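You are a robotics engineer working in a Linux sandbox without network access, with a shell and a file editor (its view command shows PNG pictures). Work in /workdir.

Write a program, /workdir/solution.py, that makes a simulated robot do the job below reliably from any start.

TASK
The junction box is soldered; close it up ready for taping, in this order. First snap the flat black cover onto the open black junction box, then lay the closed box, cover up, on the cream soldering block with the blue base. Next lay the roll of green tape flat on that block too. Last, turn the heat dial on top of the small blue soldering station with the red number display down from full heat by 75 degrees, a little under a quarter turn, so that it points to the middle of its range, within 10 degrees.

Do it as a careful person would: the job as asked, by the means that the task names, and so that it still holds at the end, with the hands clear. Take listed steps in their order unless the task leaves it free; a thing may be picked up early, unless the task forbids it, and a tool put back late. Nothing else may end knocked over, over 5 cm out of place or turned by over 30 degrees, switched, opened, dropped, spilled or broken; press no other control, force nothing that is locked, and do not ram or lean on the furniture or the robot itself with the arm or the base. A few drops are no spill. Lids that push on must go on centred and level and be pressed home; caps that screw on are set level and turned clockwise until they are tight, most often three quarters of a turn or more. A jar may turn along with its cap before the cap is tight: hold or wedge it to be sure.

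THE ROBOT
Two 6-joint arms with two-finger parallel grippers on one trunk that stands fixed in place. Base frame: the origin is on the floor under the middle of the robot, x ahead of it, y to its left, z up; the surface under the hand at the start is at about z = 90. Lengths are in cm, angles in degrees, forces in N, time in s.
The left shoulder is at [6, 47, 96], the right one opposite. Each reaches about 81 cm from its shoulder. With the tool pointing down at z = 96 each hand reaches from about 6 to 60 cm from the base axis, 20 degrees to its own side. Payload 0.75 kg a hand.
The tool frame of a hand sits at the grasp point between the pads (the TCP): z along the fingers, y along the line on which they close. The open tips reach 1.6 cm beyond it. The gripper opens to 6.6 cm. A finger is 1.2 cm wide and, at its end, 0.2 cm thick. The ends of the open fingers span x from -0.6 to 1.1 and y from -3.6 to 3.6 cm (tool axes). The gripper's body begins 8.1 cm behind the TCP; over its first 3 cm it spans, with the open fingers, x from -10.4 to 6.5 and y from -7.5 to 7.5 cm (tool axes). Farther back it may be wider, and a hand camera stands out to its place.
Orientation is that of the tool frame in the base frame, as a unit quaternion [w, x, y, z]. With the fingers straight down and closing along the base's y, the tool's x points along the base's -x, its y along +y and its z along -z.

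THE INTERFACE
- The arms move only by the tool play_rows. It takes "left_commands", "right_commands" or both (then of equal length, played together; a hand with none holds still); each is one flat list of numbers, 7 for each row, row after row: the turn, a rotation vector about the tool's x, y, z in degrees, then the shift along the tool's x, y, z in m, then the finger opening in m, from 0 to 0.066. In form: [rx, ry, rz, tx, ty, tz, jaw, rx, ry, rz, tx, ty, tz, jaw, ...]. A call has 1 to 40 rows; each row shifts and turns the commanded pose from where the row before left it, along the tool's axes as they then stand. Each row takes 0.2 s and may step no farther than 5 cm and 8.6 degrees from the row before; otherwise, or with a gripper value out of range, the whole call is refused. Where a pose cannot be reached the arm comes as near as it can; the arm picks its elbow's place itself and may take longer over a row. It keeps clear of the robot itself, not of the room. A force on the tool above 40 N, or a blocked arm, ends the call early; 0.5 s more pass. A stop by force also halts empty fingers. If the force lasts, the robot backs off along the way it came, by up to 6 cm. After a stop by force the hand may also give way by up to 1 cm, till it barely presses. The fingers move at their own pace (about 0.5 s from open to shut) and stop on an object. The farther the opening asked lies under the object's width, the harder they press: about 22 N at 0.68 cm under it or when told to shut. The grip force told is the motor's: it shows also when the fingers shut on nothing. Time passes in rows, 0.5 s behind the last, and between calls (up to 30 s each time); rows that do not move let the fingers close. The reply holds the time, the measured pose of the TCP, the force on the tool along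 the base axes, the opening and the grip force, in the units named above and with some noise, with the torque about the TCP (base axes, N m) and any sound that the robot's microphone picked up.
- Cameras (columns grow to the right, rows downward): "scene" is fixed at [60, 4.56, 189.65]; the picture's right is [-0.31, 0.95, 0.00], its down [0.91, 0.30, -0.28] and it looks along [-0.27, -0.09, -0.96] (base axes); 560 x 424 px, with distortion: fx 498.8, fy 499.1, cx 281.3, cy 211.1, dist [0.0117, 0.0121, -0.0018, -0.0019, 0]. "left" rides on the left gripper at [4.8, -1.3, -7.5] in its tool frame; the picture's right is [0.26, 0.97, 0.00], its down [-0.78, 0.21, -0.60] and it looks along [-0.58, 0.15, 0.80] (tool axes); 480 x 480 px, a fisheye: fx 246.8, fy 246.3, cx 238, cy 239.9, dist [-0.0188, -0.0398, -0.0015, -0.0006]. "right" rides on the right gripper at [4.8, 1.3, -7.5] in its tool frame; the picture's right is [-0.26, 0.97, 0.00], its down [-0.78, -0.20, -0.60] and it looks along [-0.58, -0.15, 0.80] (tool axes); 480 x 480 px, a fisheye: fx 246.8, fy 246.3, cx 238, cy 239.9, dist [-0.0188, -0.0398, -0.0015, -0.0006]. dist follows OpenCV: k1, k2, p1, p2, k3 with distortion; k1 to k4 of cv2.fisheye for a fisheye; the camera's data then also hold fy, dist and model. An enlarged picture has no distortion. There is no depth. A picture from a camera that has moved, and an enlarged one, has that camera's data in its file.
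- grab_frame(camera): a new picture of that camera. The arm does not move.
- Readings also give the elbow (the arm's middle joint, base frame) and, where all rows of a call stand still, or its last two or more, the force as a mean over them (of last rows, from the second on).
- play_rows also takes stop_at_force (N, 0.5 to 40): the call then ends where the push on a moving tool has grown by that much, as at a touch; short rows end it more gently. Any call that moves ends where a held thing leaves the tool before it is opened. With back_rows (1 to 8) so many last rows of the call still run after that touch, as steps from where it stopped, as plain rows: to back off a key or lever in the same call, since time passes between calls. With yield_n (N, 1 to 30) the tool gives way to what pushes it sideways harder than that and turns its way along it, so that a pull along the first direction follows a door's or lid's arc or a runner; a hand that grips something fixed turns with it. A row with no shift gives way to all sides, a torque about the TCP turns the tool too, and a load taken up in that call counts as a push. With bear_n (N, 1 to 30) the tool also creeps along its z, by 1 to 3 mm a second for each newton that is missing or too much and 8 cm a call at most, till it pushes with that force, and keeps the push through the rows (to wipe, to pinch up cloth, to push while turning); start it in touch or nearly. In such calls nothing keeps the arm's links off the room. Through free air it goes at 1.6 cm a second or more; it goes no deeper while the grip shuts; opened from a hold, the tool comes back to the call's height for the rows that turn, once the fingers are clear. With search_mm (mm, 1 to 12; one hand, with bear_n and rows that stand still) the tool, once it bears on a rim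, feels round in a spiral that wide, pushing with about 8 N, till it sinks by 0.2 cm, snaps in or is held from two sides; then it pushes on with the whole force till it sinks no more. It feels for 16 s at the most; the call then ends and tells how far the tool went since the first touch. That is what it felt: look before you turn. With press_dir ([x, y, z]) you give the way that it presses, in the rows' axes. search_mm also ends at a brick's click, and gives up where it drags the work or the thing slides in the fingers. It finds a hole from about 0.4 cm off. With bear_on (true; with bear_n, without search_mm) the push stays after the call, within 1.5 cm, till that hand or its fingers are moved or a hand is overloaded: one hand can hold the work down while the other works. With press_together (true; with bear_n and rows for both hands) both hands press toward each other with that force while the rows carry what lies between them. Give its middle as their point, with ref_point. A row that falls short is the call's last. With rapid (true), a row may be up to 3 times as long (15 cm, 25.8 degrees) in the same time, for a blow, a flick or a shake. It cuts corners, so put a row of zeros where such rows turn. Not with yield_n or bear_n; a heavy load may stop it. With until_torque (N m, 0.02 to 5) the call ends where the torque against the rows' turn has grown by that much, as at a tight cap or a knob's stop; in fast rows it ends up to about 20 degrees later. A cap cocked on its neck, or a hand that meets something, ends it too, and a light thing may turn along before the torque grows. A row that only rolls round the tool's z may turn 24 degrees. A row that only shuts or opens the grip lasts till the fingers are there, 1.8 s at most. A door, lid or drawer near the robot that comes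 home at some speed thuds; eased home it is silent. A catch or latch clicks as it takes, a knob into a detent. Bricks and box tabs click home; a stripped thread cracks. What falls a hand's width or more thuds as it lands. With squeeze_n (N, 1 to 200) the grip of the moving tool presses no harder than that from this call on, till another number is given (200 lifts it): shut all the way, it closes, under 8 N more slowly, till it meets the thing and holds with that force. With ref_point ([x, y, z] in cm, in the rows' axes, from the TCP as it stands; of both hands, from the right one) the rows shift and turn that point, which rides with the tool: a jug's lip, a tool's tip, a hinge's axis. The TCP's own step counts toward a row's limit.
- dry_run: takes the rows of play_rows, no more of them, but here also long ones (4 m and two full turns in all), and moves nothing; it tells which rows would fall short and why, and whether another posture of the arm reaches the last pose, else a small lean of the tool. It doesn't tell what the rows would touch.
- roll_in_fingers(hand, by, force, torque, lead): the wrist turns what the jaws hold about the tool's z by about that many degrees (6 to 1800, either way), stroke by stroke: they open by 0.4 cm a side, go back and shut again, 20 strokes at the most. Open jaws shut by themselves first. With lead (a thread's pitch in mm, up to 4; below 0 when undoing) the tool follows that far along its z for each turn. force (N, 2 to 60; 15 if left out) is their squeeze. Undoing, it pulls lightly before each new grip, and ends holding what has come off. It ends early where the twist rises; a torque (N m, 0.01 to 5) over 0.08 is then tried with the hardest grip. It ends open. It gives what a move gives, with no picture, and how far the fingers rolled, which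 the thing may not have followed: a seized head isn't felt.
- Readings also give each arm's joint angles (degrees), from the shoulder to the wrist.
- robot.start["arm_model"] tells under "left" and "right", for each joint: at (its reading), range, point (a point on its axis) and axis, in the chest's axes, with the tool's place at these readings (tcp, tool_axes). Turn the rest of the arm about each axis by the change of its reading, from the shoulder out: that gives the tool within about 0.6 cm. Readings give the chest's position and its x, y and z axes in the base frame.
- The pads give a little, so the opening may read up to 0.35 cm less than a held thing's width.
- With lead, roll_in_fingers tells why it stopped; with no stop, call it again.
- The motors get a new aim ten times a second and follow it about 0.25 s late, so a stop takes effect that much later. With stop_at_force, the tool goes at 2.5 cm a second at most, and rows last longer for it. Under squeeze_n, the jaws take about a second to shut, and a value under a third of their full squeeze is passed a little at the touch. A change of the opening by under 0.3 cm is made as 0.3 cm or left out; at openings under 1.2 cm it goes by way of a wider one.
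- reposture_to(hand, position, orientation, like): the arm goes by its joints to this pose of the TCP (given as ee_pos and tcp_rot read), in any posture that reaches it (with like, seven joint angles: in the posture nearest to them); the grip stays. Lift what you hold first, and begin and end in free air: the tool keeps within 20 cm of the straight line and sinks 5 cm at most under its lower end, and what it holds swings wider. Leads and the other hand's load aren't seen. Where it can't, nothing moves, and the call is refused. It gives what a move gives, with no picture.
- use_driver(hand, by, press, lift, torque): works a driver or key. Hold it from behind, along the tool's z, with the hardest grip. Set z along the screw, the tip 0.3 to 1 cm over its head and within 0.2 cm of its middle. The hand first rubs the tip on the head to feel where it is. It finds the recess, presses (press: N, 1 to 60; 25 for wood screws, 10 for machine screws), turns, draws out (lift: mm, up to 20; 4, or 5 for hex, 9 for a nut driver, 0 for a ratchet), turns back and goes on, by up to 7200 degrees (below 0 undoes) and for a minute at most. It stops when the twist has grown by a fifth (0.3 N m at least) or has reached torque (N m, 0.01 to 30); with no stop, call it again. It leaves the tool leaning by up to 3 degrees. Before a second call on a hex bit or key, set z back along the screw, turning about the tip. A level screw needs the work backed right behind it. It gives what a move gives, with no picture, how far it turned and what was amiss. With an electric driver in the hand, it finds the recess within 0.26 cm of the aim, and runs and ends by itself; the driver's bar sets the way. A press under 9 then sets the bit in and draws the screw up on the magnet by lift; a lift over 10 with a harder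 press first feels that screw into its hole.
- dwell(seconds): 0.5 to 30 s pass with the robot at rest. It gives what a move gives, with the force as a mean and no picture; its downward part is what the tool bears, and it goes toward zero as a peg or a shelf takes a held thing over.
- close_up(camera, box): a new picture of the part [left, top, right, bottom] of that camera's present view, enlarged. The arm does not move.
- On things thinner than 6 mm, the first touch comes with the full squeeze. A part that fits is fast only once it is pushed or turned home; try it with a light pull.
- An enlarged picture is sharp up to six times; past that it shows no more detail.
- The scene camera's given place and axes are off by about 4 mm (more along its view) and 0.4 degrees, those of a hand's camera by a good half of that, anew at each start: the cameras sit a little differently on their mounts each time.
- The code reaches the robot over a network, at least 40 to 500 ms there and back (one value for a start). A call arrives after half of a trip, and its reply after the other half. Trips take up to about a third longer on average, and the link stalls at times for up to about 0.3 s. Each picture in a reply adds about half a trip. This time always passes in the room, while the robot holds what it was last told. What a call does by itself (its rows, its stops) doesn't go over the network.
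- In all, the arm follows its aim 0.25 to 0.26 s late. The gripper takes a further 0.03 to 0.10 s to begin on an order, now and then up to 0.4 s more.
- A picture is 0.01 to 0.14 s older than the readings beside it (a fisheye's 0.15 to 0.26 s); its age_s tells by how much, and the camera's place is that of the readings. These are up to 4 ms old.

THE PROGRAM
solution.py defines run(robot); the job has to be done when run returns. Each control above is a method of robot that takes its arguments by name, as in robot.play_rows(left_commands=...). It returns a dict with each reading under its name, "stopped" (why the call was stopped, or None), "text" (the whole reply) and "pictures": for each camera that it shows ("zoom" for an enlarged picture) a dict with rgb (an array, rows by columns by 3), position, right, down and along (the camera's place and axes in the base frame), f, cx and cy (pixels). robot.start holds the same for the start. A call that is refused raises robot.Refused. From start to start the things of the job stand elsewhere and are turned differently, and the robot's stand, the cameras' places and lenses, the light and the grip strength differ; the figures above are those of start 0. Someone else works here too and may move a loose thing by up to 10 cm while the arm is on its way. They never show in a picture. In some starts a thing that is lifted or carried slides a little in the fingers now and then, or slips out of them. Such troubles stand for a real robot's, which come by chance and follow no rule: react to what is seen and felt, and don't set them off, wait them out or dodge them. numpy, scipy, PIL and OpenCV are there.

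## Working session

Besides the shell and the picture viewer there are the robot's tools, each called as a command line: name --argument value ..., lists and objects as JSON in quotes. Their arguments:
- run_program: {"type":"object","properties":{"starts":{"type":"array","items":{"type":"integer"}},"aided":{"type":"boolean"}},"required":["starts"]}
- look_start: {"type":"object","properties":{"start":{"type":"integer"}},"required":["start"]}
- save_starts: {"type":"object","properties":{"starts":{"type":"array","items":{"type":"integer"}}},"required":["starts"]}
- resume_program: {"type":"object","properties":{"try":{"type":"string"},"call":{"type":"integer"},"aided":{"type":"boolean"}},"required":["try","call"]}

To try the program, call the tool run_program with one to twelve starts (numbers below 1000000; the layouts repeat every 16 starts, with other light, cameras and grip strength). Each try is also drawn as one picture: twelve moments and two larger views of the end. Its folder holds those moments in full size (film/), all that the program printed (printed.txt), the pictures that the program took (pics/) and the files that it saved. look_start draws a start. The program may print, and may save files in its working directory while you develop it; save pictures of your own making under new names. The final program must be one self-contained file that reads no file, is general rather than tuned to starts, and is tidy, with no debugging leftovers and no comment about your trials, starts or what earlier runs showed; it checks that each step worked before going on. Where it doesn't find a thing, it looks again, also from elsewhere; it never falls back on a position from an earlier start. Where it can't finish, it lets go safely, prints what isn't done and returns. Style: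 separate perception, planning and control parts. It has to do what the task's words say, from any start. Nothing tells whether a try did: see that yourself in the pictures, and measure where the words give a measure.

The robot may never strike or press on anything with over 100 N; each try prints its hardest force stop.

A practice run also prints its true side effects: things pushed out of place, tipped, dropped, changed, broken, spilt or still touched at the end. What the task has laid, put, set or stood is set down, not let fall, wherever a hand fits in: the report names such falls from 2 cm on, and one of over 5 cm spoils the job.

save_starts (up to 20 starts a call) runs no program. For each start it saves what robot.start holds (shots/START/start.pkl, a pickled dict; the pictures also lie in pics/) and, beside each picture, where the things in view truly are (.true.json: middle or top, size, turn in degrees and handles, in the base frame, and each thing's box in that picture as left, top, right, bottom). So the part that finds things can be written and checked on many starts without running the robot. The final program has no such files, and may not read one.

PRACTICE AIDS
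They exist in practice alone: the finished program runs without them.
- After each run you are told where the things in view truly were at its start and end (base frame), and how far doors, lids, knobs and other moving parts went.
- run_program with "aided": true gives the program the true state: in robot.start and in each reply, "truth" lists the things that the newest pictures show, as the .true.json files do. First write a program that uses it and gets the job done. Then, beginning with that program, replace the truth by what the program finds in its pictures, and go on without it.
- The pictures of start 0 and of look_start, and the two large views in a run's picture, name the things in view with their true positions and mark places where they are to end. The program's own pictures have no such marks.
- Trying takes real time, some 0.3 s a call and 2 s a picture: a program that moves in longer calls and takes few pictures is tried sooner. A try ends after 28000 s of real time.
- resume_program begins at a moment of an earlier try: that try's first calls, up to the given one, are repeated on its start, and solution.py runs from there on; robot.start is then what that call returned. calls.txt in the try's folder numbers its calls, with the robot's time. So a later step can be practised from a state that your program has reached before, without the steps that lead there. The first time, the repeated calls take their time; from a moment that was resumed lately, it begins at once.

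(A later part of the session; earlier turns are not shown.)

View /workdir/runs/029_start223/film.png

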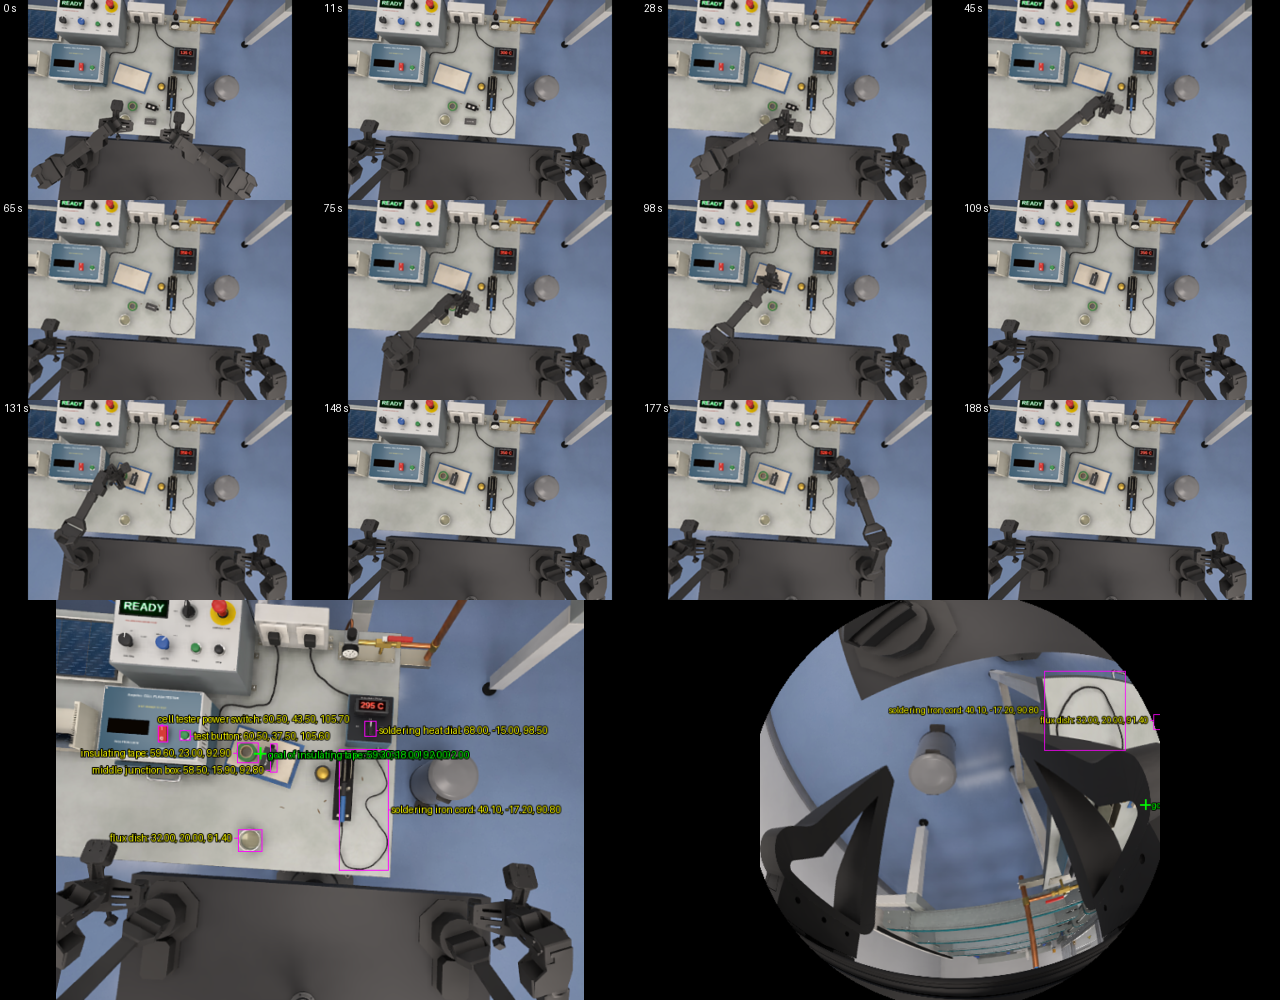

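run_program --starts '[230,231,232,233,234,235,316,333,350,367,384,401]' --aided true

```text
start 230: the program ran to its end; ended at 205 s after 118 calls; force stops 0; side effects: none; picture: runs/030_start230/film.png
truly, at the start (base frame, cm): middle junction box middle [36.1, 0.8, 90.8], turned 93.0 degrees; soldering block top [54.0, 14.0, 92.0], turned -92.0 degrees; insulating tape middle [41.0, 18.8, 90.9], turned 106.0 degrees; soldering heat dial middle [68.0, -15.0, 98.5], turned to 75.0 degrees (shut -75.0, open 75.0); flux dish middle [32.0, 20.0, 91.4], turned -90.0 degrees; middle junction box lid middle [32.0, 4.0, 90.3], turned -90.0 degrees; soldering iron middle [48.8, -8.3, 95.0], turned -90.0 degrees; soldering iron cord middle [40.1, -17.2, 90.8]; soldering iron stand middle [50.8, -8.5, 93.6], turned -90.0 degrees; soldering block middle [54.0, 14.0, 91.0], turned -92.0 degrees; soldering tip cleaner middle [54.5, -1.5, 92.1], turned -90.0 degrees; test button middle [60.5, 37.5, 105.6], slid to -0.0 (shut 0.0, open 0.5); grey bench drawer middle [40.2, 15.0, 73.9], slid to 0.0 (shut 0.0, open 36.0)
truly, at the end (base frame, cm): middle junction box middle [53.0, 10.4, 92.8], turned 132.0 degrees; soldering block top [54.0, 14.0, 92.0], turned -92.0 degrees; insulating tape middle [53.1, 19.0, 92.9], turned 122.0 degrees; soldering heat dial middle [68.0, -15.0, 98.5], turned to 0.6 degrees (shut -75.0, open 75.0); flux dish middle [32.0, 20.0, 91.4], turned -90.0 degrees; soldering iron cord middle [40.1, -17.2, 90.8]
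truly, parts that move: soldering heat dial turns from -75 (shut) to 75 (open) degrees: 75 at the start, 0.5 to 75 on the way, 0.6 at the end; test button slides from 0 (shut) to 5 (open) mm: -0 at the start, -0 to -0 on the way, -0 at the end; grey bench drawer slides from 0 (shut) to 360 (open) mm: 0 at the start, 0 to 0 on the way, 0 at the end; cell tester power switch turns from 8 (shut) to -8 (open) degrees: 8 at the start, 8 to 8 on the way, 8 at the end; cell tester drawer slides from 0 (shut) to 165 (open) mm: 0 at the start, 0 to 0 on the way, 0 at the end; cell tester probe bars slides from 0 (shut) to 16 (open) mm: -0 at the start, -0 to -0 on the way, -0 at the end; air valve lever turns from 0 (shut) to 90 (open) degrees: 90 at the start, 90 to 90 on the way, 90 at the end

start 231: the program ran to its end; ended at 210 s after 126 calls; force stops 0; side effects: none; picture: runs/030_start231/film.png
truly, at the start (base frame, cm): middle junction box middle [38.7, 7.5, 90.8], turned 75.0 degrees; soldering block top [61.0, 24.1, 92.0], turned -99.0 degrees; insulating tape middle [45.5, 25.3, 90.9], turned -143.0 degrees; soldering heat dial middle [68.0, -10.0, 98.5], turned to 75.0 degrees (shut -75.0, open 75.0); soldering iron middle [48.8, -3.3, 95.0], turned -90.0 degrees; middle junction box lid middle [32.0, 9.0, 90.3], turned -90.0 degrees; soldering iron cord middle [40.1, -12.2, 90.8]; flux dish middle [32.0, 25.0, 91.4], turned -90.0 degrees; soldering iron stand middle [50.8, -3.5, 93.6], turned -90.0 degrees; soldering tip cleaner middle [54.5, 3.5, 92.1], turned -90.0 degrees; soldering block middle [61.0, 24.1, 91.0], turned -99.0 degrees; test button middle [60.5, 42.5, 105.6], slid to -0.0 (shut 0.0, open 0.5); grey bench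 drawer middle [40.2, 20.0, 73.9], slid to 0.0 (shut 0.0, open 36.0); cell tester power switch middle [60.5, 48.5, 105.7], turned to 8.0 degrees (shut 8.0, open -8.0)
truly, at the end (base frame, cm): middle junction box middle [61.1, 22.7, 92.8], turned 169.0 degrees; soldering block top [61.0, 24.1, 92.0], turned -99.0 degrees; insulating tape middle [59.6, 29.3, 92.9], turned 158.0 degrees; soldering heat dial middle [68.0, -10.0, 98.5], turned to 0.6 degrees (shut -75.0, open 75.0); flux dish middle [32.0, 25.0, 91.4], turned -90.0 degrees; test button middle [60.5, 42.5, 105.6], slid to -0.0 (shut 0.0, open 0.5); cell tester power switch middle [60.5, 48.5, 105.7], turned to 8.0 degrees (shut 8.0, open -8.0); soldering iron cord middle [40.1, -12.2, 90.8]
truly, parts that move: soldering heat dial turns from -75 (shut) to 75 (open) degrees: 75 at the start, 0.6 to 75 on the way, 0.6 at the end; test button slides from 0 (shut) to 5 (open) mm: -0 at the start, -0 to -0 on the way, -0 at the end; grey bench drawer slides from 0 (shut) to 360 (open) mm: 0 at the start, 0 to 0 on the way, 0 at the end; cell tester power switch turns from 8 (shut) to -8 (open) degrees: 8 at the start, 8 to 8 on the way, 8 at the end; cell tester drawer slides from 0 (shut) to 165 (open) mm: 0 at the start, 0 to 0 on the way, 0 at the end; cell tester probe bars slides from 0 (shut) to 16 (open) mm: -0 at the start, -0 to -0 on the way, -0 at the end; stop button slides from 0 (shut) to 5 (open) mm: -0 at the start, -0 to -0 on the way, -0 at the end; air valve lever turns from 0 (shut) to 90 (open) degrees: 90 at the start, 90 to 90 on the way, 90 at the end

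start 232: the program ran to its end; ended at 181 s after 127 calls; force stops 0; side effects: none; picture: runs/030_start232/film.png
truly, at the start (base frame, cm): middle junction box middle [42.5, 5.4, 90.8], turned 142.0 degrees; soldering block top [57.9, 16.7, 92.0], turned 86.0 degrees; insulating tape middle [31.7, 11.7, 90.9], turned 95.0 degrees; soldering heat dial middle [68.0, -15.0, 98.5], turned to 75.0 degrees (shut -75.0, open 75.0); flux dish middle [32.0, 20.0, 91.4], turned -90.0 degrees; middle junction box lid middle [32.0, 4.0, 90.3], turned -90.0 degrees; soldering iron middle [48.7, -8.3, 95.0], turned -90.0 degrees; soldering iron cord middle [40.1, -17.2, 90.8]; soldering iron stand middle [50.7, -8.5, 93.6], turned -90.0 degrees; soldering tip cleaner middle [54.5, -1.5, 92.1], turned -90.0 degrees; soldering block middle [57.9, 16.7, 91.0], turned 86.0 degrees; test button middle [60.5, 37.5, 105.6], slid to -0.0 (shut 0.0, open 0.5); grey bench drawer middle [40.2, 15.0, 73.9], slid to 0.0 (shut 0.0, open 36.0); cell tester power switch middle [60.5, 43.5, 105.7], turned to 8.0 degrees (shut 8.0, open -8.0)
truly, at the end (base frame, cm): middle junction box middle [56.8, 13.2, 92.8], turned 131.0 degrees; soldering block top [57.9, 16.7, 92.0], turned 86.0 degrees; insulating tape middle [57.2, 21.6, 92.9], turned 117.0 degrees; soldering heat dial middle [68.0, -15.0, 98.5], turned to 0.5 degrees (shut -75.0, open 75.0); flux dish middle [32.0, 20.0, 91.4], turned -90.0 degrees; soldering iron cord middle [40.1, -17.2, 90.8]; cell tester power switch middle [60.5, 43.5, 105.7], turned to 8.0 degrees (shut 8.0, open -8.0); test button middle [60.5, 37.5, 105.6], slid to -0.0 (shut 0.0, open 0.5)
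truly, parts that move: soldering heat dial turns from -75 (shut) to 75 (open) degrees: 75 at the start, 0.5 to 75 on the way, 0.5 at the end; test button slides from 0 (shut) to 5 (open) mm: -0 at the start, -0 to -0 on the way, -0 at the end; grey bench drawer slides from 0 (shut) to 360 (open) mm: 0 at the start, 0 to 0 on the way, 0 at the end; cell tester power switch turns from 8 (shut) to -8 (open) degrees: 8 at the start, 8 to 8 on the way, 8 at the end; cell tester drawer slides from 0 (shut) to 165 (open) mm: 0 at the start, 0 to 0 on the way, 0 at the end; air valve lever turns from 0 (shut) to 90 (open) degrees: 90 at the start, 90 to 90 on the way, 90 at the end

start 233: the program ran to its end; ended at 222 s after 133 calls; force stops 0; side effects: none; picture: runs/030_start233/film.png
truly, at the start (base frame, cm): middle junction box middle [38.8, 2.9, 90.8], turned -92.0 degrees; soldering block top [54.0, 14.0, 92.0], turned -92.0 degrees; insulating tape middle [41.4, 12.8, 90.9], turned -95.0 degrees; soldering heat dial middle [68.0, -15.0, 98.5], turned to 75.0 degrees (shut -75.0, open 75.0); flux dish middle [32.0, 20.0, 91.4], turned -90.0 degrees; soldering iron cord middle [40.1, -17.2, 90.8]; middle junction box lid middle [32.0, 4.0, 90.3], turned -90.0 degrees; soldering iron middle [48.7, -8.3, 95.0], turned -90.0 degrees; soldering iron stand middle [50.7, -8.5, 93.6], turned -90.0 degrees; soldering block middle [54.0, 14.0, 91.0], turned -92.0 degrees; soldering tip cleaner middle [54.5, -1.5, 92.1], turned -90.0 degrees; test button middle [60.5, 37.5, 105.6], slid to -0.0 (shut 0.0, open 0.5); grey bench drawer middle [40.2, 15.0, 73.9], slid to 0.0 (shut 0.0, open 36.0); cell tester power switch middle [60.5, 43.5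, 105.7], turned to 8.0 degrees (shut 8.0, open -8.0)
truly, at the end (base frame, cm): middle junction box middle [54.2, 9.4, 92.8], turned -47.0 degrees; soldering block top [54.0, 14.0, 92.0], turned -92.0 degrees; insulating tape middle [53.2, 18.0, 92.9], turned -51.0 degrees; soldering heat dial middle [68.0, -15.0, 98.5], turned to 1.2 degrees (shut -75.0, open 75.0); flux dish middle [32.0, 20.0, 91.4], turned -90.0 degrees; soldering iron cord middle [40.1, -17.2, 90.8]; cell tester power switch middle [60.5, 43.5, 105.7], turned to 8.0 degrees (shut 8.0, open -8.0); test button middle [60.5, 37.5, 105.6], slid to -0.0 (shut 0.0, open 0.5)
truly, parts that move: soldering heat dial turns from -75 (shut) to 75 (open) degrees: 75 at the start, -0.5 to 75 on the way, 1.2 at the end; test button slides from 0 (shut) to 5 (open) mm: -0 at the start, -0 to -0 on the way, -0 at the end; grey bench drawer slides from 0 (shut) to 360 (open) mm: 0 at the start, 0 to 0 on the way, 0 at the end; cell tester power switch turns from 8 (shut) to -8 (open) degrees: 8 at the start, 8 to 8 on the way, 8 at the end; cell tester drawer slides from 0 (shut) to 165 (open) mm: 0 at the start, 0 to 0 on the way, 0 at the end; air valve lever turns from 0 (shut) to 90 (open) degrees: 90 at the start, 90 to 90 on the way, 90 at the end
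Setback: the tape is not where it was

start 234: the program ran to its end; ended at 278 s after 167 calls; force stops 0; side effects: none; picture: runs/030_start234/film.png
truly, at the start (base frame, cm): middle junction box middle [35.9, -7.8, 90.8], turned 20.0 degrees; soldering block top [59.0, 9.0, 92.0], turned -92.0 degrees; insulating tape middle [42.6, 24.4, 90.9], turned 81.0 degrees; soldering heat dial middle [73.0, -20.0, 98.5], turned to 75.0 degrees (shut -75.0, open 75.0); soldering iron cord middle [45.1, -22.2, 90.8]; soldering iron middle [53.8, -13.3, 95.0], turned -90.0 degrees; flux dish middle [37.0, 15.0, 91.4], turned -90.0 degrees; middle junction box lid middle [37.0, -1.0, 90.3], turned -90.0 degrees; soldering iron stand middle [55.8, -13.5, 93.6], turned -90.0 degrees; soldering tip cleaner middle [59.5, -6.5, 92.1], turned -90.0 degrees; soldering block middle [59.0, 9.0, 91.0], turned -92.0 degrees; grey bench drawer middle [45.2, 10.0, 73.9], slid to 0.0 (shut 0.0, open 36.0)
truly, at the end (base frame, cm): middle junction box middle [58.6, 3.4, 92.8], turned 28.0 degrees; soldering block top [59.0, 9.0, 92.0], turned -92.0 degrees; insulating tape middle [58.1, 14.0, 92.9], turned 98.0 degrees; soldering heat dial middle [73.0, -20.0, 98.5], turned to -0.7 degrees (shut -75.0, open 75.0); soldering iron cord middle [45.1, -22.2, 90.8]; flux dish middle [37.0, 15.0, 91.4], turned -90.0 degrees
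truly, parts that move: soldering heat dial turns from -75 (shut) to 75 (open) degrees: 75 at the start, -0.7 to 75 on the way, -0.7 at the end; grey bench drawer slides from 0 (shut) to 360 (open) mm: 0 at the start, 0 to 0 on the way, 0 at the end; test button slides from 0 (shut) to 5 (open) mm: -0 at the start, -0 to -0 on the way, -0 at the end; cell tester power switch turns from 8 (shut) to -8 (open) degrees: 8 at the start, 8 to 8 on the way, 8 at the end; cell tester drawer slides from 0 (shut) to 165 (open) mm: 0 at the start, 0 to 0 on the way, 0 at the end; cell tester probe bars slides from 0 (shut) to 16 (open) mm: -0 at the start, -0 to -0 on the way, -0 at the end; air valve lever turns from 0 (shut) to 90 (open) degrees: 90 at the start, 90 to 90 on the way, 90 at the end
Setback: the box is not where it was
Setback: the tape is not where it was

start 235: the program ran to its end; ended at 207 s after 138 calls; force stops 0; side effects: none; picture: runs/030_start235/film.png
truly, at the start (base frame, cm): middle junction box middle [44.2, 1.5, 90.8], turned 71.0 degrees; soldering block top [59.0, 9.0, 92.0], turned -92.0 degrees; insulating tape middle [46.0, 11.0, 90.9], turned -90.0 degrees; soldering heat dial middle [73.0, -20.0, 98.5], turned to 75.0 degrees (shut -75.0, open 75.0); middle junction box lid middle [37.0, -1.0, 90.3], turned -90.0 degrees; flux dish middle [37.0, 15.0, 91.4], turned -90.0 degrees; soldering iron cord middle [45.1, -22.2, 90.8]; soldering iron middle [53.7, -13.3, 95.0], turned -90.0 degrees; soldering iron stand middle [55.7, -13.5, 93.6], turned -90.0 degrees; soldering tip cleaner middle [59.5, -6.5, 92.1], turned -90.0 degrees; soldering block middle [59.0, 9.0, 91.0], turned -92.0 degrees; test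 button middle [65.5, 32.5, 105.6], slid to -0.0 (shut 0.0, open 0.5); grey bench drawer middle [45.2, 10.0, 73.9], slid to 0.0 (shut 0.0, open 36.0)
truly, at the end (base frame, cm): middle junction box middle [58.3, 6.2, 92.8], turned 147.0 degrees; soldering block top [59.0, 9.0, 92.0], turned -92.0 degrees; insulating tape middle [58.2, 13.9, 92.9], turned -75.0 degrees; soldering heat dial middle [73.0, -20.0, 98.5], turned to 0.5 degrees (shut -75.0, open 75.0); flux dish middle [37.0, 15.0, 91.4], turned -90.0 degrees; soldering iron cord middle [45.1, -22.2, 90.8]
truly, parts that move: soldering heat dial turns from -75 (shut) to 75 (open) degrees: 75 at the start, 0.5 to 75 on the way, 0.5 at the end; test button slides from 0 (shut) to 5 (open) mm: -0 at the start, -0 to -0 on the way, -0 at the end; grey bench drawer slides from 0 (shut) to 360 (open) mm: 0 at the start, 0 to 0 on the way, 0 at the end; cell tester power switch turns from 8 (shut) to -8 (open) degrees: 8 at the start, 8 to 8 on the way, 8 at the end; cell tester drawer slides from 0 (shut) to 165 (open) mm: 0 at the start, 0 to 0 on the way, 0 at the end; cell tester probe bars slides from 0 (shut) to 16 (open) mm: -0 at the start, -0 to -0 on the way, -0 at the end; air valve lever turns from 0 (shut) to 90 (open) degrees: 90 at the start, 90 to 90 on the way, 90 at the end

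start 316: the program ran to its end; ended at 217 s after 129 calls; force stops 0; side effects: none; picture: runs/030_start316/film.png
truly, at the start (base frame, cm): middle junction box middle [37.5, 6.9, 90.8], turned 106.0 degrees; soldering block top [58.1, 17.2, 92.0], turned -88.0 degrees; insulating tape middle [40.6, 16.8, 90.9], turned 17.0 degrees; soldering heat dial middle [68.0, -15.0, 98.5], turned to 75.0 degrees (shut -75.0, open 75.0); flux dish middle [32.0, 20.0, 91.4], turned -90.0 degrees; middle junction box lid middle [32.0, 4.0, 90.3], turned -90.0 degrees; soldering iron middle [48.8, -8.3, 95.0], turned -90.0 degrees; soldering iron cord middle [40.1, -17.2, 90.8]; soldering iron stand middle [50.8, -8.5, 93.6], turned -90.0 degrees; soldering tip cleaner middle [54.5, -1.5, 92.1], turned -90.0 degrees; soldering block middle [58.1, 17.2, 91.0], turned -88.0 degrees; test button middle [60.5, 37.5, 105.6], slid to -0.0 (shut 0.0, open 0.5); cell tester power switch middle [60.5, 43.5, 105.7], turned to 8.0 degrees (shut 8.0, open -8.0); grey bench drawer middle [40.2, 15.0, 73.9], slid to 0.0 (shut 0.0, open 36.0)
truly, at the end (base frame, cm): middle junction box middle [57.3, 13.4, 92.8], turned 136.0 degrees; soldering block top [58.1, 17.2, 92.0], turned -88.0 degrees; insulating tape middle [58.0, 21.1, 92.9], turned 28.0 degrees; soldering heat dial middle [68.0, -15.0, 98.5], turned to 0.7 degrees (shut -75.0, open 75.0); flux dish middle [32.0, 20.0, 91.4], turned -90.0 degrees; soldering iron cord middle [40.1, -17.2, 90.8]; cell tester power switch middle [60.5, 43.5, 105.7], turned to 8.0 degrees (shut 8.0, open -8.0); test button middle [60.5, 37.5, 105.6], slid to -0.0 (shut 0.0, open 0.5)
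truly, parts that move: soldering heat dial turns from -75 (shut) to 75 (open) degrees: 75 at the start, 0.5 to 75 on the way, 0.7 at the end; test button slides from 0 (shut) to 5 (open) mm: -0 at the start, -0 to -0 on the way, -0 at the end; cell tester power switch turns from 8 (shut) to -8 (open) degrees: 8 at the start, 8 to 8 on the way, 8 at the end; grey bench drawer slides from 0 (shut) to 360 (open) mm: 0 at the start, 0 to 0 on the way, 0 at the end; cell tester drawer slides from 0 (shut) to 165 (open) mm: 0 at the start, 0 to 0 on the way, 0 at the end; air valve lever turns from 0 (shut) to 90 (open) degrees: 90 at the start, 90 to 90 on the way, 90 at the end

start 333: the program ran to its end; ended at 188 s after 123 calls; force stops 0; side effects: none; picture: runs/030_start333/film.png
truly, at the start (base frame, cm): middle junction box middle [40.3, 2.6, 90.8], turned 75.0 degrees; soldering block top [56.9, 19.1, 92.0], turned -74.0 degrees; insulating tape middle [40.8, 21.8, 90.9], turned 77.0 degrees; soldering heat dial middle [68.0, -15.0, 98.5], turned to 75.0 degrees (shut -75.0, open 75.0); flux dish middle [32.0, 20.0, 91.4], turned -90.0 degrees; middle junction box lid middle [32.0, 4.0, 90.3], turned -90.0 degrees; soldering iron middle [48.8, -8.3, 95.0], turned -90.0 degrees; soldering iron cord middle [40.1, -17.2, 90.8]; soldering iron stand middle [50.8, -8.5, 93.6], turned -90.0 degrees; test button middle [60.5, 37.5, 105.6], slid to -0.0 (shut 0.0, open 0.5); soldering block middle [56.9, 19.1, 91.0], turned -74.0 degrees; soldering tip cleaner middle [54.5, -1.5, 92.1], turned -90.0 degrees; cell tester power switch middle [60.5, 43.5, 105.7], turned to 8.0 degrees (shut 8.0, open -8.0); grey bench drawer middle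 [40.2, 15.0, 73.9], slid to 0.0 (shut 0.0, open 36.0); cell tester drawer middle [60.2, 47.5, 93.1], slid to 0.0 (shut 0.0, open 16.5); cell tester middle [63.5, 47.5, 97.5], turned -90.0 degrees
truly, at the end (base frame, cm): middle junction box middle [57.3, 15.7, 92.8], turned 152.0 degrees; soldering block top [56.9, 19.1, 92.0], turned -74.0 degrees; insulating tape middle [55.4, 24.0, 92.9], turned 80.0 degrees; soldering heat dial middle [68.0, -15.0, 98.5], turned to 1.0 degrees (shut -75.0, open 75.0); flux dish middle [32.0, 20.0, 91.4], turned -90.0 degrees; soldering iron cord middle [40.1, -17.2, 90.8]
truly, parts that move: soldering heat dial turns from -75 (shut) to 75 (open) degrees: 75 at the start, 1 to 75 on the way, 1 at the end; test button slides from 0 (shut) to 5 (open) mm: -0 at the start, -0 to -0 on the way, -0 at the end; cell tester power switch turns from 8 (shut) to -8 (open) degrees: 8 at the start, 8 to 8 on the way, 8 at the end; grey bench drawer slides from 0 (shut) to 360 (open) mm: 0 at the start, 0 to 0 on the way, 0 at the end; cell tester drawer slides from 0 (shut) to 165 (open) mm: 0 at the start, 0 to 0 on the way, 0 at the end; cell tester probe bars slides from 0 (shut) to 16 (open) mm: -0 at the start, -0 to -0 on the way, -0 at the end; air valve lever turns from 0 (shut) to 90 (open) degrees: 90 at the start, 90 to 90 on the way, 90 at the end

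start 350: the program ran to its end; ended at 174 s after 132 calls; force stops 0; side effects: none; picture: runs/030_start350/film.png
truly, at the start (base frame, cm): middle junction box middle [38.7, 5.5, 90.8], turned 169.0 degrees; soldering block top [54.0, 14.0, 92.0], turned -92.0 degrees; insulating tape middle [41.3, 18.9, 90.9], turned 88.0 degrees; soldering heat dial middle [68.0, -15.0, 98.5], turned to 75.0 degrees (shut -75.0, open 75.0); flux dish middle [32.0, 20.0, 91.4], turned -90.0 degrees; middle junction box lid middle [32.0, 4.0, 90.3], turned -90.0 degrees; soldering iron middle [48.7, -8.3, 95.0], turned -90.0 degrees; soldering iron cord middle [40.1, -17.2, 90.8]; soldering block middle [54.0, 14.0, 91.0], turned -92.0 degrees; soldering iron stand middle [50.7, -8.5, 93.6], turned -90.0 degrees; soldering tip cleaner middle [54.5, -1.5, 92.1], turned -90.0 degrees; test button middle [60.5, 37.5, 105.6], slid to -0.0 (shut 0.0, open 0.5); grey bench drawer middle [40.2, 15.0, 73.9], slid to 0.0 (shut 0.0, open 36.0); cell tester power switch middle [60.5, 43.5, 105.7], turned to 8.0 degrees (shut 8.0, open -8.0)
truly, at the end (base frame, cm): middle junction box middle [53.1, 10.6, 92.8], turned 133.0 degrees; soldering block top [54.0, 14.0, 92.0], turned -92.0 degrees; insulating tape middle [53.2, 19.0, 92.9], turned 106.0 degrees; soldering heat dial middle [68.0, -15.0, 98.5], turned to 1.2 degrees (shut -75.0, open 75.0); flux dish middle [32.0, 20.0, 91.4], turned -90.0 degrees; soldering iron cord middle [40.1, -17.2, 90.8]; cell tester power switch middle [60.5, 43.5, 105.7], turned to 8.0 degrees (shut 8.0, open -8.0); test button middle [60.5, 37.5, 105.6], slid to -0.0 (shut 0.0, open 0.5)
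truly, parts that move: soldering heat dial turns from -75 (shut) to 75 (open) degrees: 75 at the start, 0.5 to 75 on the way, 1.2 at the end; test button slides from 0 (shut) to 5 (open) mm: -0 at the start, -0 to -0 on the way, -0 at the end; grey bench drawer slides from 0 (shut) to 360 (open) mm: 0 at the start, 0 to 0 on the way, 0 at the end; cell tester power switch turns from 8 (shut) to -8 (open) degrees: 8 at the start, 8 to 8 on the way, 8 at the end; cell tester drawer slides from 0 (shut) to 165 (open) mm: 0 at the start, 0 to 0 on the way, 0 at the end; cell tester probe bars slides from 0 (shut) to 16 (open) mm: -0 at the start, -0 to -0 on the way, -0 at the end; air valve lever turns from 0 (shut) to 90 (open) degrees: 90 at the start, 90 to 90 on the way, 90 at the end

start 367: the program ran to its end; ended at 174 s after 123 calls; force stops 0; side effects: none; picture: runs/030_start367/film.png
truly, at the start (base frame, cm): middle junction box middle [41.1, 3.4, 90.8], turned -106.0 degrees; soldering block top [59.3, 18.0, 92.0], turned 75.0 degrees; insulating tape middle [41.0, 16.0, 90.9], turned -90.0 degrees; soldering heat dial middle [68.0, -15.0, 98.5], turned to 75.0 degrees (shut -75.0, open 75.0); middle junction box lid middle [32.0, 4.0, 90.3], turned -90.0 degrees; soldering iron middle [48.8, -8.3, 95.0], turned -90.0 degrees; flux dish middle [32.0, 20.0, 91.4], turned -90.0 degrees; soldering iron cord middle [40.1, -17.2, 90.8]; soldering iron stand middle [50.8, -8.5, 93.6], turned -90.0 degrees; soldering tip cleaner middle [54.5, -1.5, 92.1], turned -90.0 degrees; test button middle [60.5, 37.5, 105.6], slid to -0.0 (shut 0.0, open 0.5); soldering block middle [59.3, 18.0, 91.0], turned 75.0 degrees; cell tester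 power switch middle [60.5, 43.5, 105.7], turned to 8.0 degrees (shut 8.0, open -8.0); grey bench drawer middle [40.2, 15.0, 73.9], slid to 0.0 (shut 0.0, open 36.0)
truly, at the end (base frame, cm): middle junction box middle [58.7, 15.9, 92.8], turned -15.0 degrees; soldering block top [59.3, 18.0, 92.0], turned 75.0 degrees; insulating tape middle [60.8, 22.6, 92.9], turned -99.0 degrees; soldering heat dial middle [68.0, -15.0, 98.5], turned to 1.1 degrees (shut -75.0, open 75.0); flux dish middle [32.0, 20.0, 91.4], turned -90.0 degrees; soldering iron cord middle [40.1, -17.2, 90.8]; test button middle [60.5, 37.5, 105.6], slid to -0.0 (shut 0.0, open 0.5); cell tester power switch middle [60.5, 43.5, 105.7], turned to 8.0 degrees (shut 8.0, open -8.0)
truly, parts that move: soldering heat dial turns from -75 (shut) to 75 (open) degrees: 75 at the start, 1.1 to 75 on the way, 1.1 at the end; test button slides from 0 (shut) to 5 (open) mm: -0 at the start, -0 to -0 on the way, -0 at the end; cell tester power switch turns from 8 (shut) to -8 (open) degrees: 8 at the start, 8 to 8 on the way, 8 at the end; grey bench drawer slides from 0 (shut) to 360 (open) mm: 0 at the start, 0 to 0 on the way, 0 at the end; cell tester drawer slides from 0 (shut) to 165 (open) mm: 0 at the start, 0 to 0 on the way, 0 at the end; stop button slides from 0 (shut) to 5 (open) mm: -0 at the start, -0 to -0 on the way, -0 at the end; air valve lever turns from 0 (shut) to 90 (open) degrees: 90 at the start, 90 to 90 on the way, 90 at the end

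start 384: the program ran to its end; ended at 180 s after 126 calls; force stops 0; side effects: none; picture: runs/030_start384/film.png
truly, at the start (base frame, cm): middle junction box middle [39.9, 0.6, 90.8], turned -167.0 degrees; soldering block top [57.5, 14.7, 92.0], turned -91.0 degrees; insulating tape middle [43.8, 25.3, 90.9], turned 168.0 degrees; soldering heat dial middle [68.0, -15.0, 98.5], turned to 75.0 degrees (shut -75.0, open 75.0); flux dish middle [32.0, 20.0, 91.4], turned -90.0 degrees; middle junction box lid middle [32.0, 4.0, 90.3], turned -90.0 degrees; soldering iron cord middle [40.1, -17.2, 90.8]; soldering iron middle [48.7, -8.3, 95.0], turned -90.0 degrees; soldering iron stand middle [50.7, -8.5, 93.6], turned -90.0 degrees; soldering block middle [57.5, 14.7, 91.0], turned -91.0 degrees; soldering tip cleaner middle [54.5, -1.5, 92.1], turned -90.0 degrees; test button middle [60.5, 37.5, 105.6], slid to -0.0 (shut 0.0, open 0.5); grey bench drawer middle [40.2, 15.0, 73.9], slid to 0.0 (shut 0.0, open 36.0)
truly, at the end (base frame, cm): middle junction box middle [56.5, 11.2, 92.8], turned 134.0 degrees; soldering block top [57.5, 14.7, 92.0], turned -91.0 degrees; insulating tape middle [56.7, 19.7, 92.9], turned 165.0 degrees; soldering heat dial middle [68.0, -15.0, 98.5], turned to 0.6 degrees (shut -75.0, open 75.0); flux dish middle [32.0, 20.0, 91.4], turned -90.0 degrees; soldering iron cord middle [40.1, -17.2, 90.8]
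truly, parts that move: soldering heat dial turns from -75 (shut) to 75 (open) degrees: 75 at the start, 0.6 to 75 on the way, 0.6 at the end; test button slides from 0 (shut) to 5 (open) mm: -0 at the start, -0 to -0 on the way, -0 at the end; grey bench drawer slides from 0 (shut) to 360 (open) mm: 0 at the start, 0 to 0 on the way, 0 at the end; cell tester power switch turns from 8 (shut) to -8 (open) degrees: 8 at the start, 8 to 8 on the way, 8 at the end; cell tester drawer slides from 0 (shut) to 165 (open) mm: 0 at the start, 0 to 0 on the way, 0 at the end; cell tester probe bars slides from 0 (shut) to 16 (open) mm: -0 at the start, -0 to -0 on the way, -0 at the end; air valve lever turns from 0 (shut) to 90 (open) degrees: 90 at the start, 90 to 90 on the way, 90 at the end

start 401: the program ran to its end; ended at 217 s after 122 calls; force stops 0; side effects: none; picture: runs/030_start401/film.png
truly, at the start (base frame, cm): middle junction box middle [40.3, 1.4, 90.8], turned -131.0 degrees; soldering block top [54.0, 14.0, 92.0], turned -92.0 degrees; insulating tape middle [39.9, 18.7, 90.9], turned -178.0 degrees; soldering heat dial middle [68.0, -15.0, 98.5], turned to 75.0 degrees (shut -75.0, open 75.0); flux dish middle [32.0, 20.0, 91.4], turned -90.0 degrees; soldering iron cord middle [40.1, -17.2, 90.8]; soldering iron middle [48.7, -8.3, 95.0], turned -90.0 degrees; middle junction box lid middle [32.0, 4.0, 90.3], turned -90.0 degrees; soldering iron stand middle [50.7, -8.5, 93.6], turned -90.0 degrees; soldering block middle [54.0, 14.0, 91.0], turned -92.0 degrees; soldering tip cleaner middle [54.5, -1.5, 92.1], turned -90.0 degrees; test button middle [60.5, 37.5, 105.6], slid to -0.0 (shut 0.0, open 0.5); grey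 bench drawer middle [40.2, 15.0, 73.9], slid to 0.0 (shut 0.0, open 36.0); cell tester power switch middle [60.5, 43.5, 105.7], turned to 8.0 degrees (shut 8.0, open -8.0)
truly, at the end (base frame, cm): middle junction box middle [54.2, 11.0, 92.8], turned -47.0 degrees; soldering block top [54.0, 14.0, 92.0], turned -92.0 degrees; insulating tape middle [53.6, 18.9, 92.9], turned -149.0 degrees; soldering heat dial middle [68.0, -15.0, 98.5], turned to -0.5 degrees (shut -75.0, open 75.0); flux dish middle [32.0, 20.0, 91.4], turned -90.0 degrees; soldering iron cord middle [40.1, -17.2, 90.8]; test button middle [60.5, 37.5, 105.6], slid to -0.0 (shut 0.0, open 0.5); cell tester power switch middle [60.5, 43.5, 105.7], turned to 8.0 degrees (shut 8.0, open -8.0)
truly, parts that move: soldering heat dial turns from -75 (shut) to 75 (open) degrees: 75 at the start, -0.5 to 75 on the way, -0.5 at the end; test button slides from 0 (shut) to 5 (open) mm: -0 at the start, -0 to -0 on the way, -0 at the end; grey bench drawer slides from 0 (shut) to 360 (open) mm: 0 at the start, 0 to 0 on the way, 0 at the end; cell tester power switch turns from 8 (shut) to -8 (open) degrees: 8 at the start, 8 to 8 on the way, 8 at the end; cell tester drawer slides from 0 (shut) to 165 (open) mm: 0 at the start, 0 to 0 on the way, 0 at the end; cell tester probe bars slides from 0 (shut) to 16 (open) mm: -0 at the start, -0 to -0 on the way, -0 at the end; stop button slides from 0 (shut) to 5 (open) mm: -0 at the start, -0 to -0 on the way, -0 at the end; air valve lever turns from 0 (shut) to 90 (open) degrees: 90 at the start, 90 to 90 on the way, 90 at the end
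```

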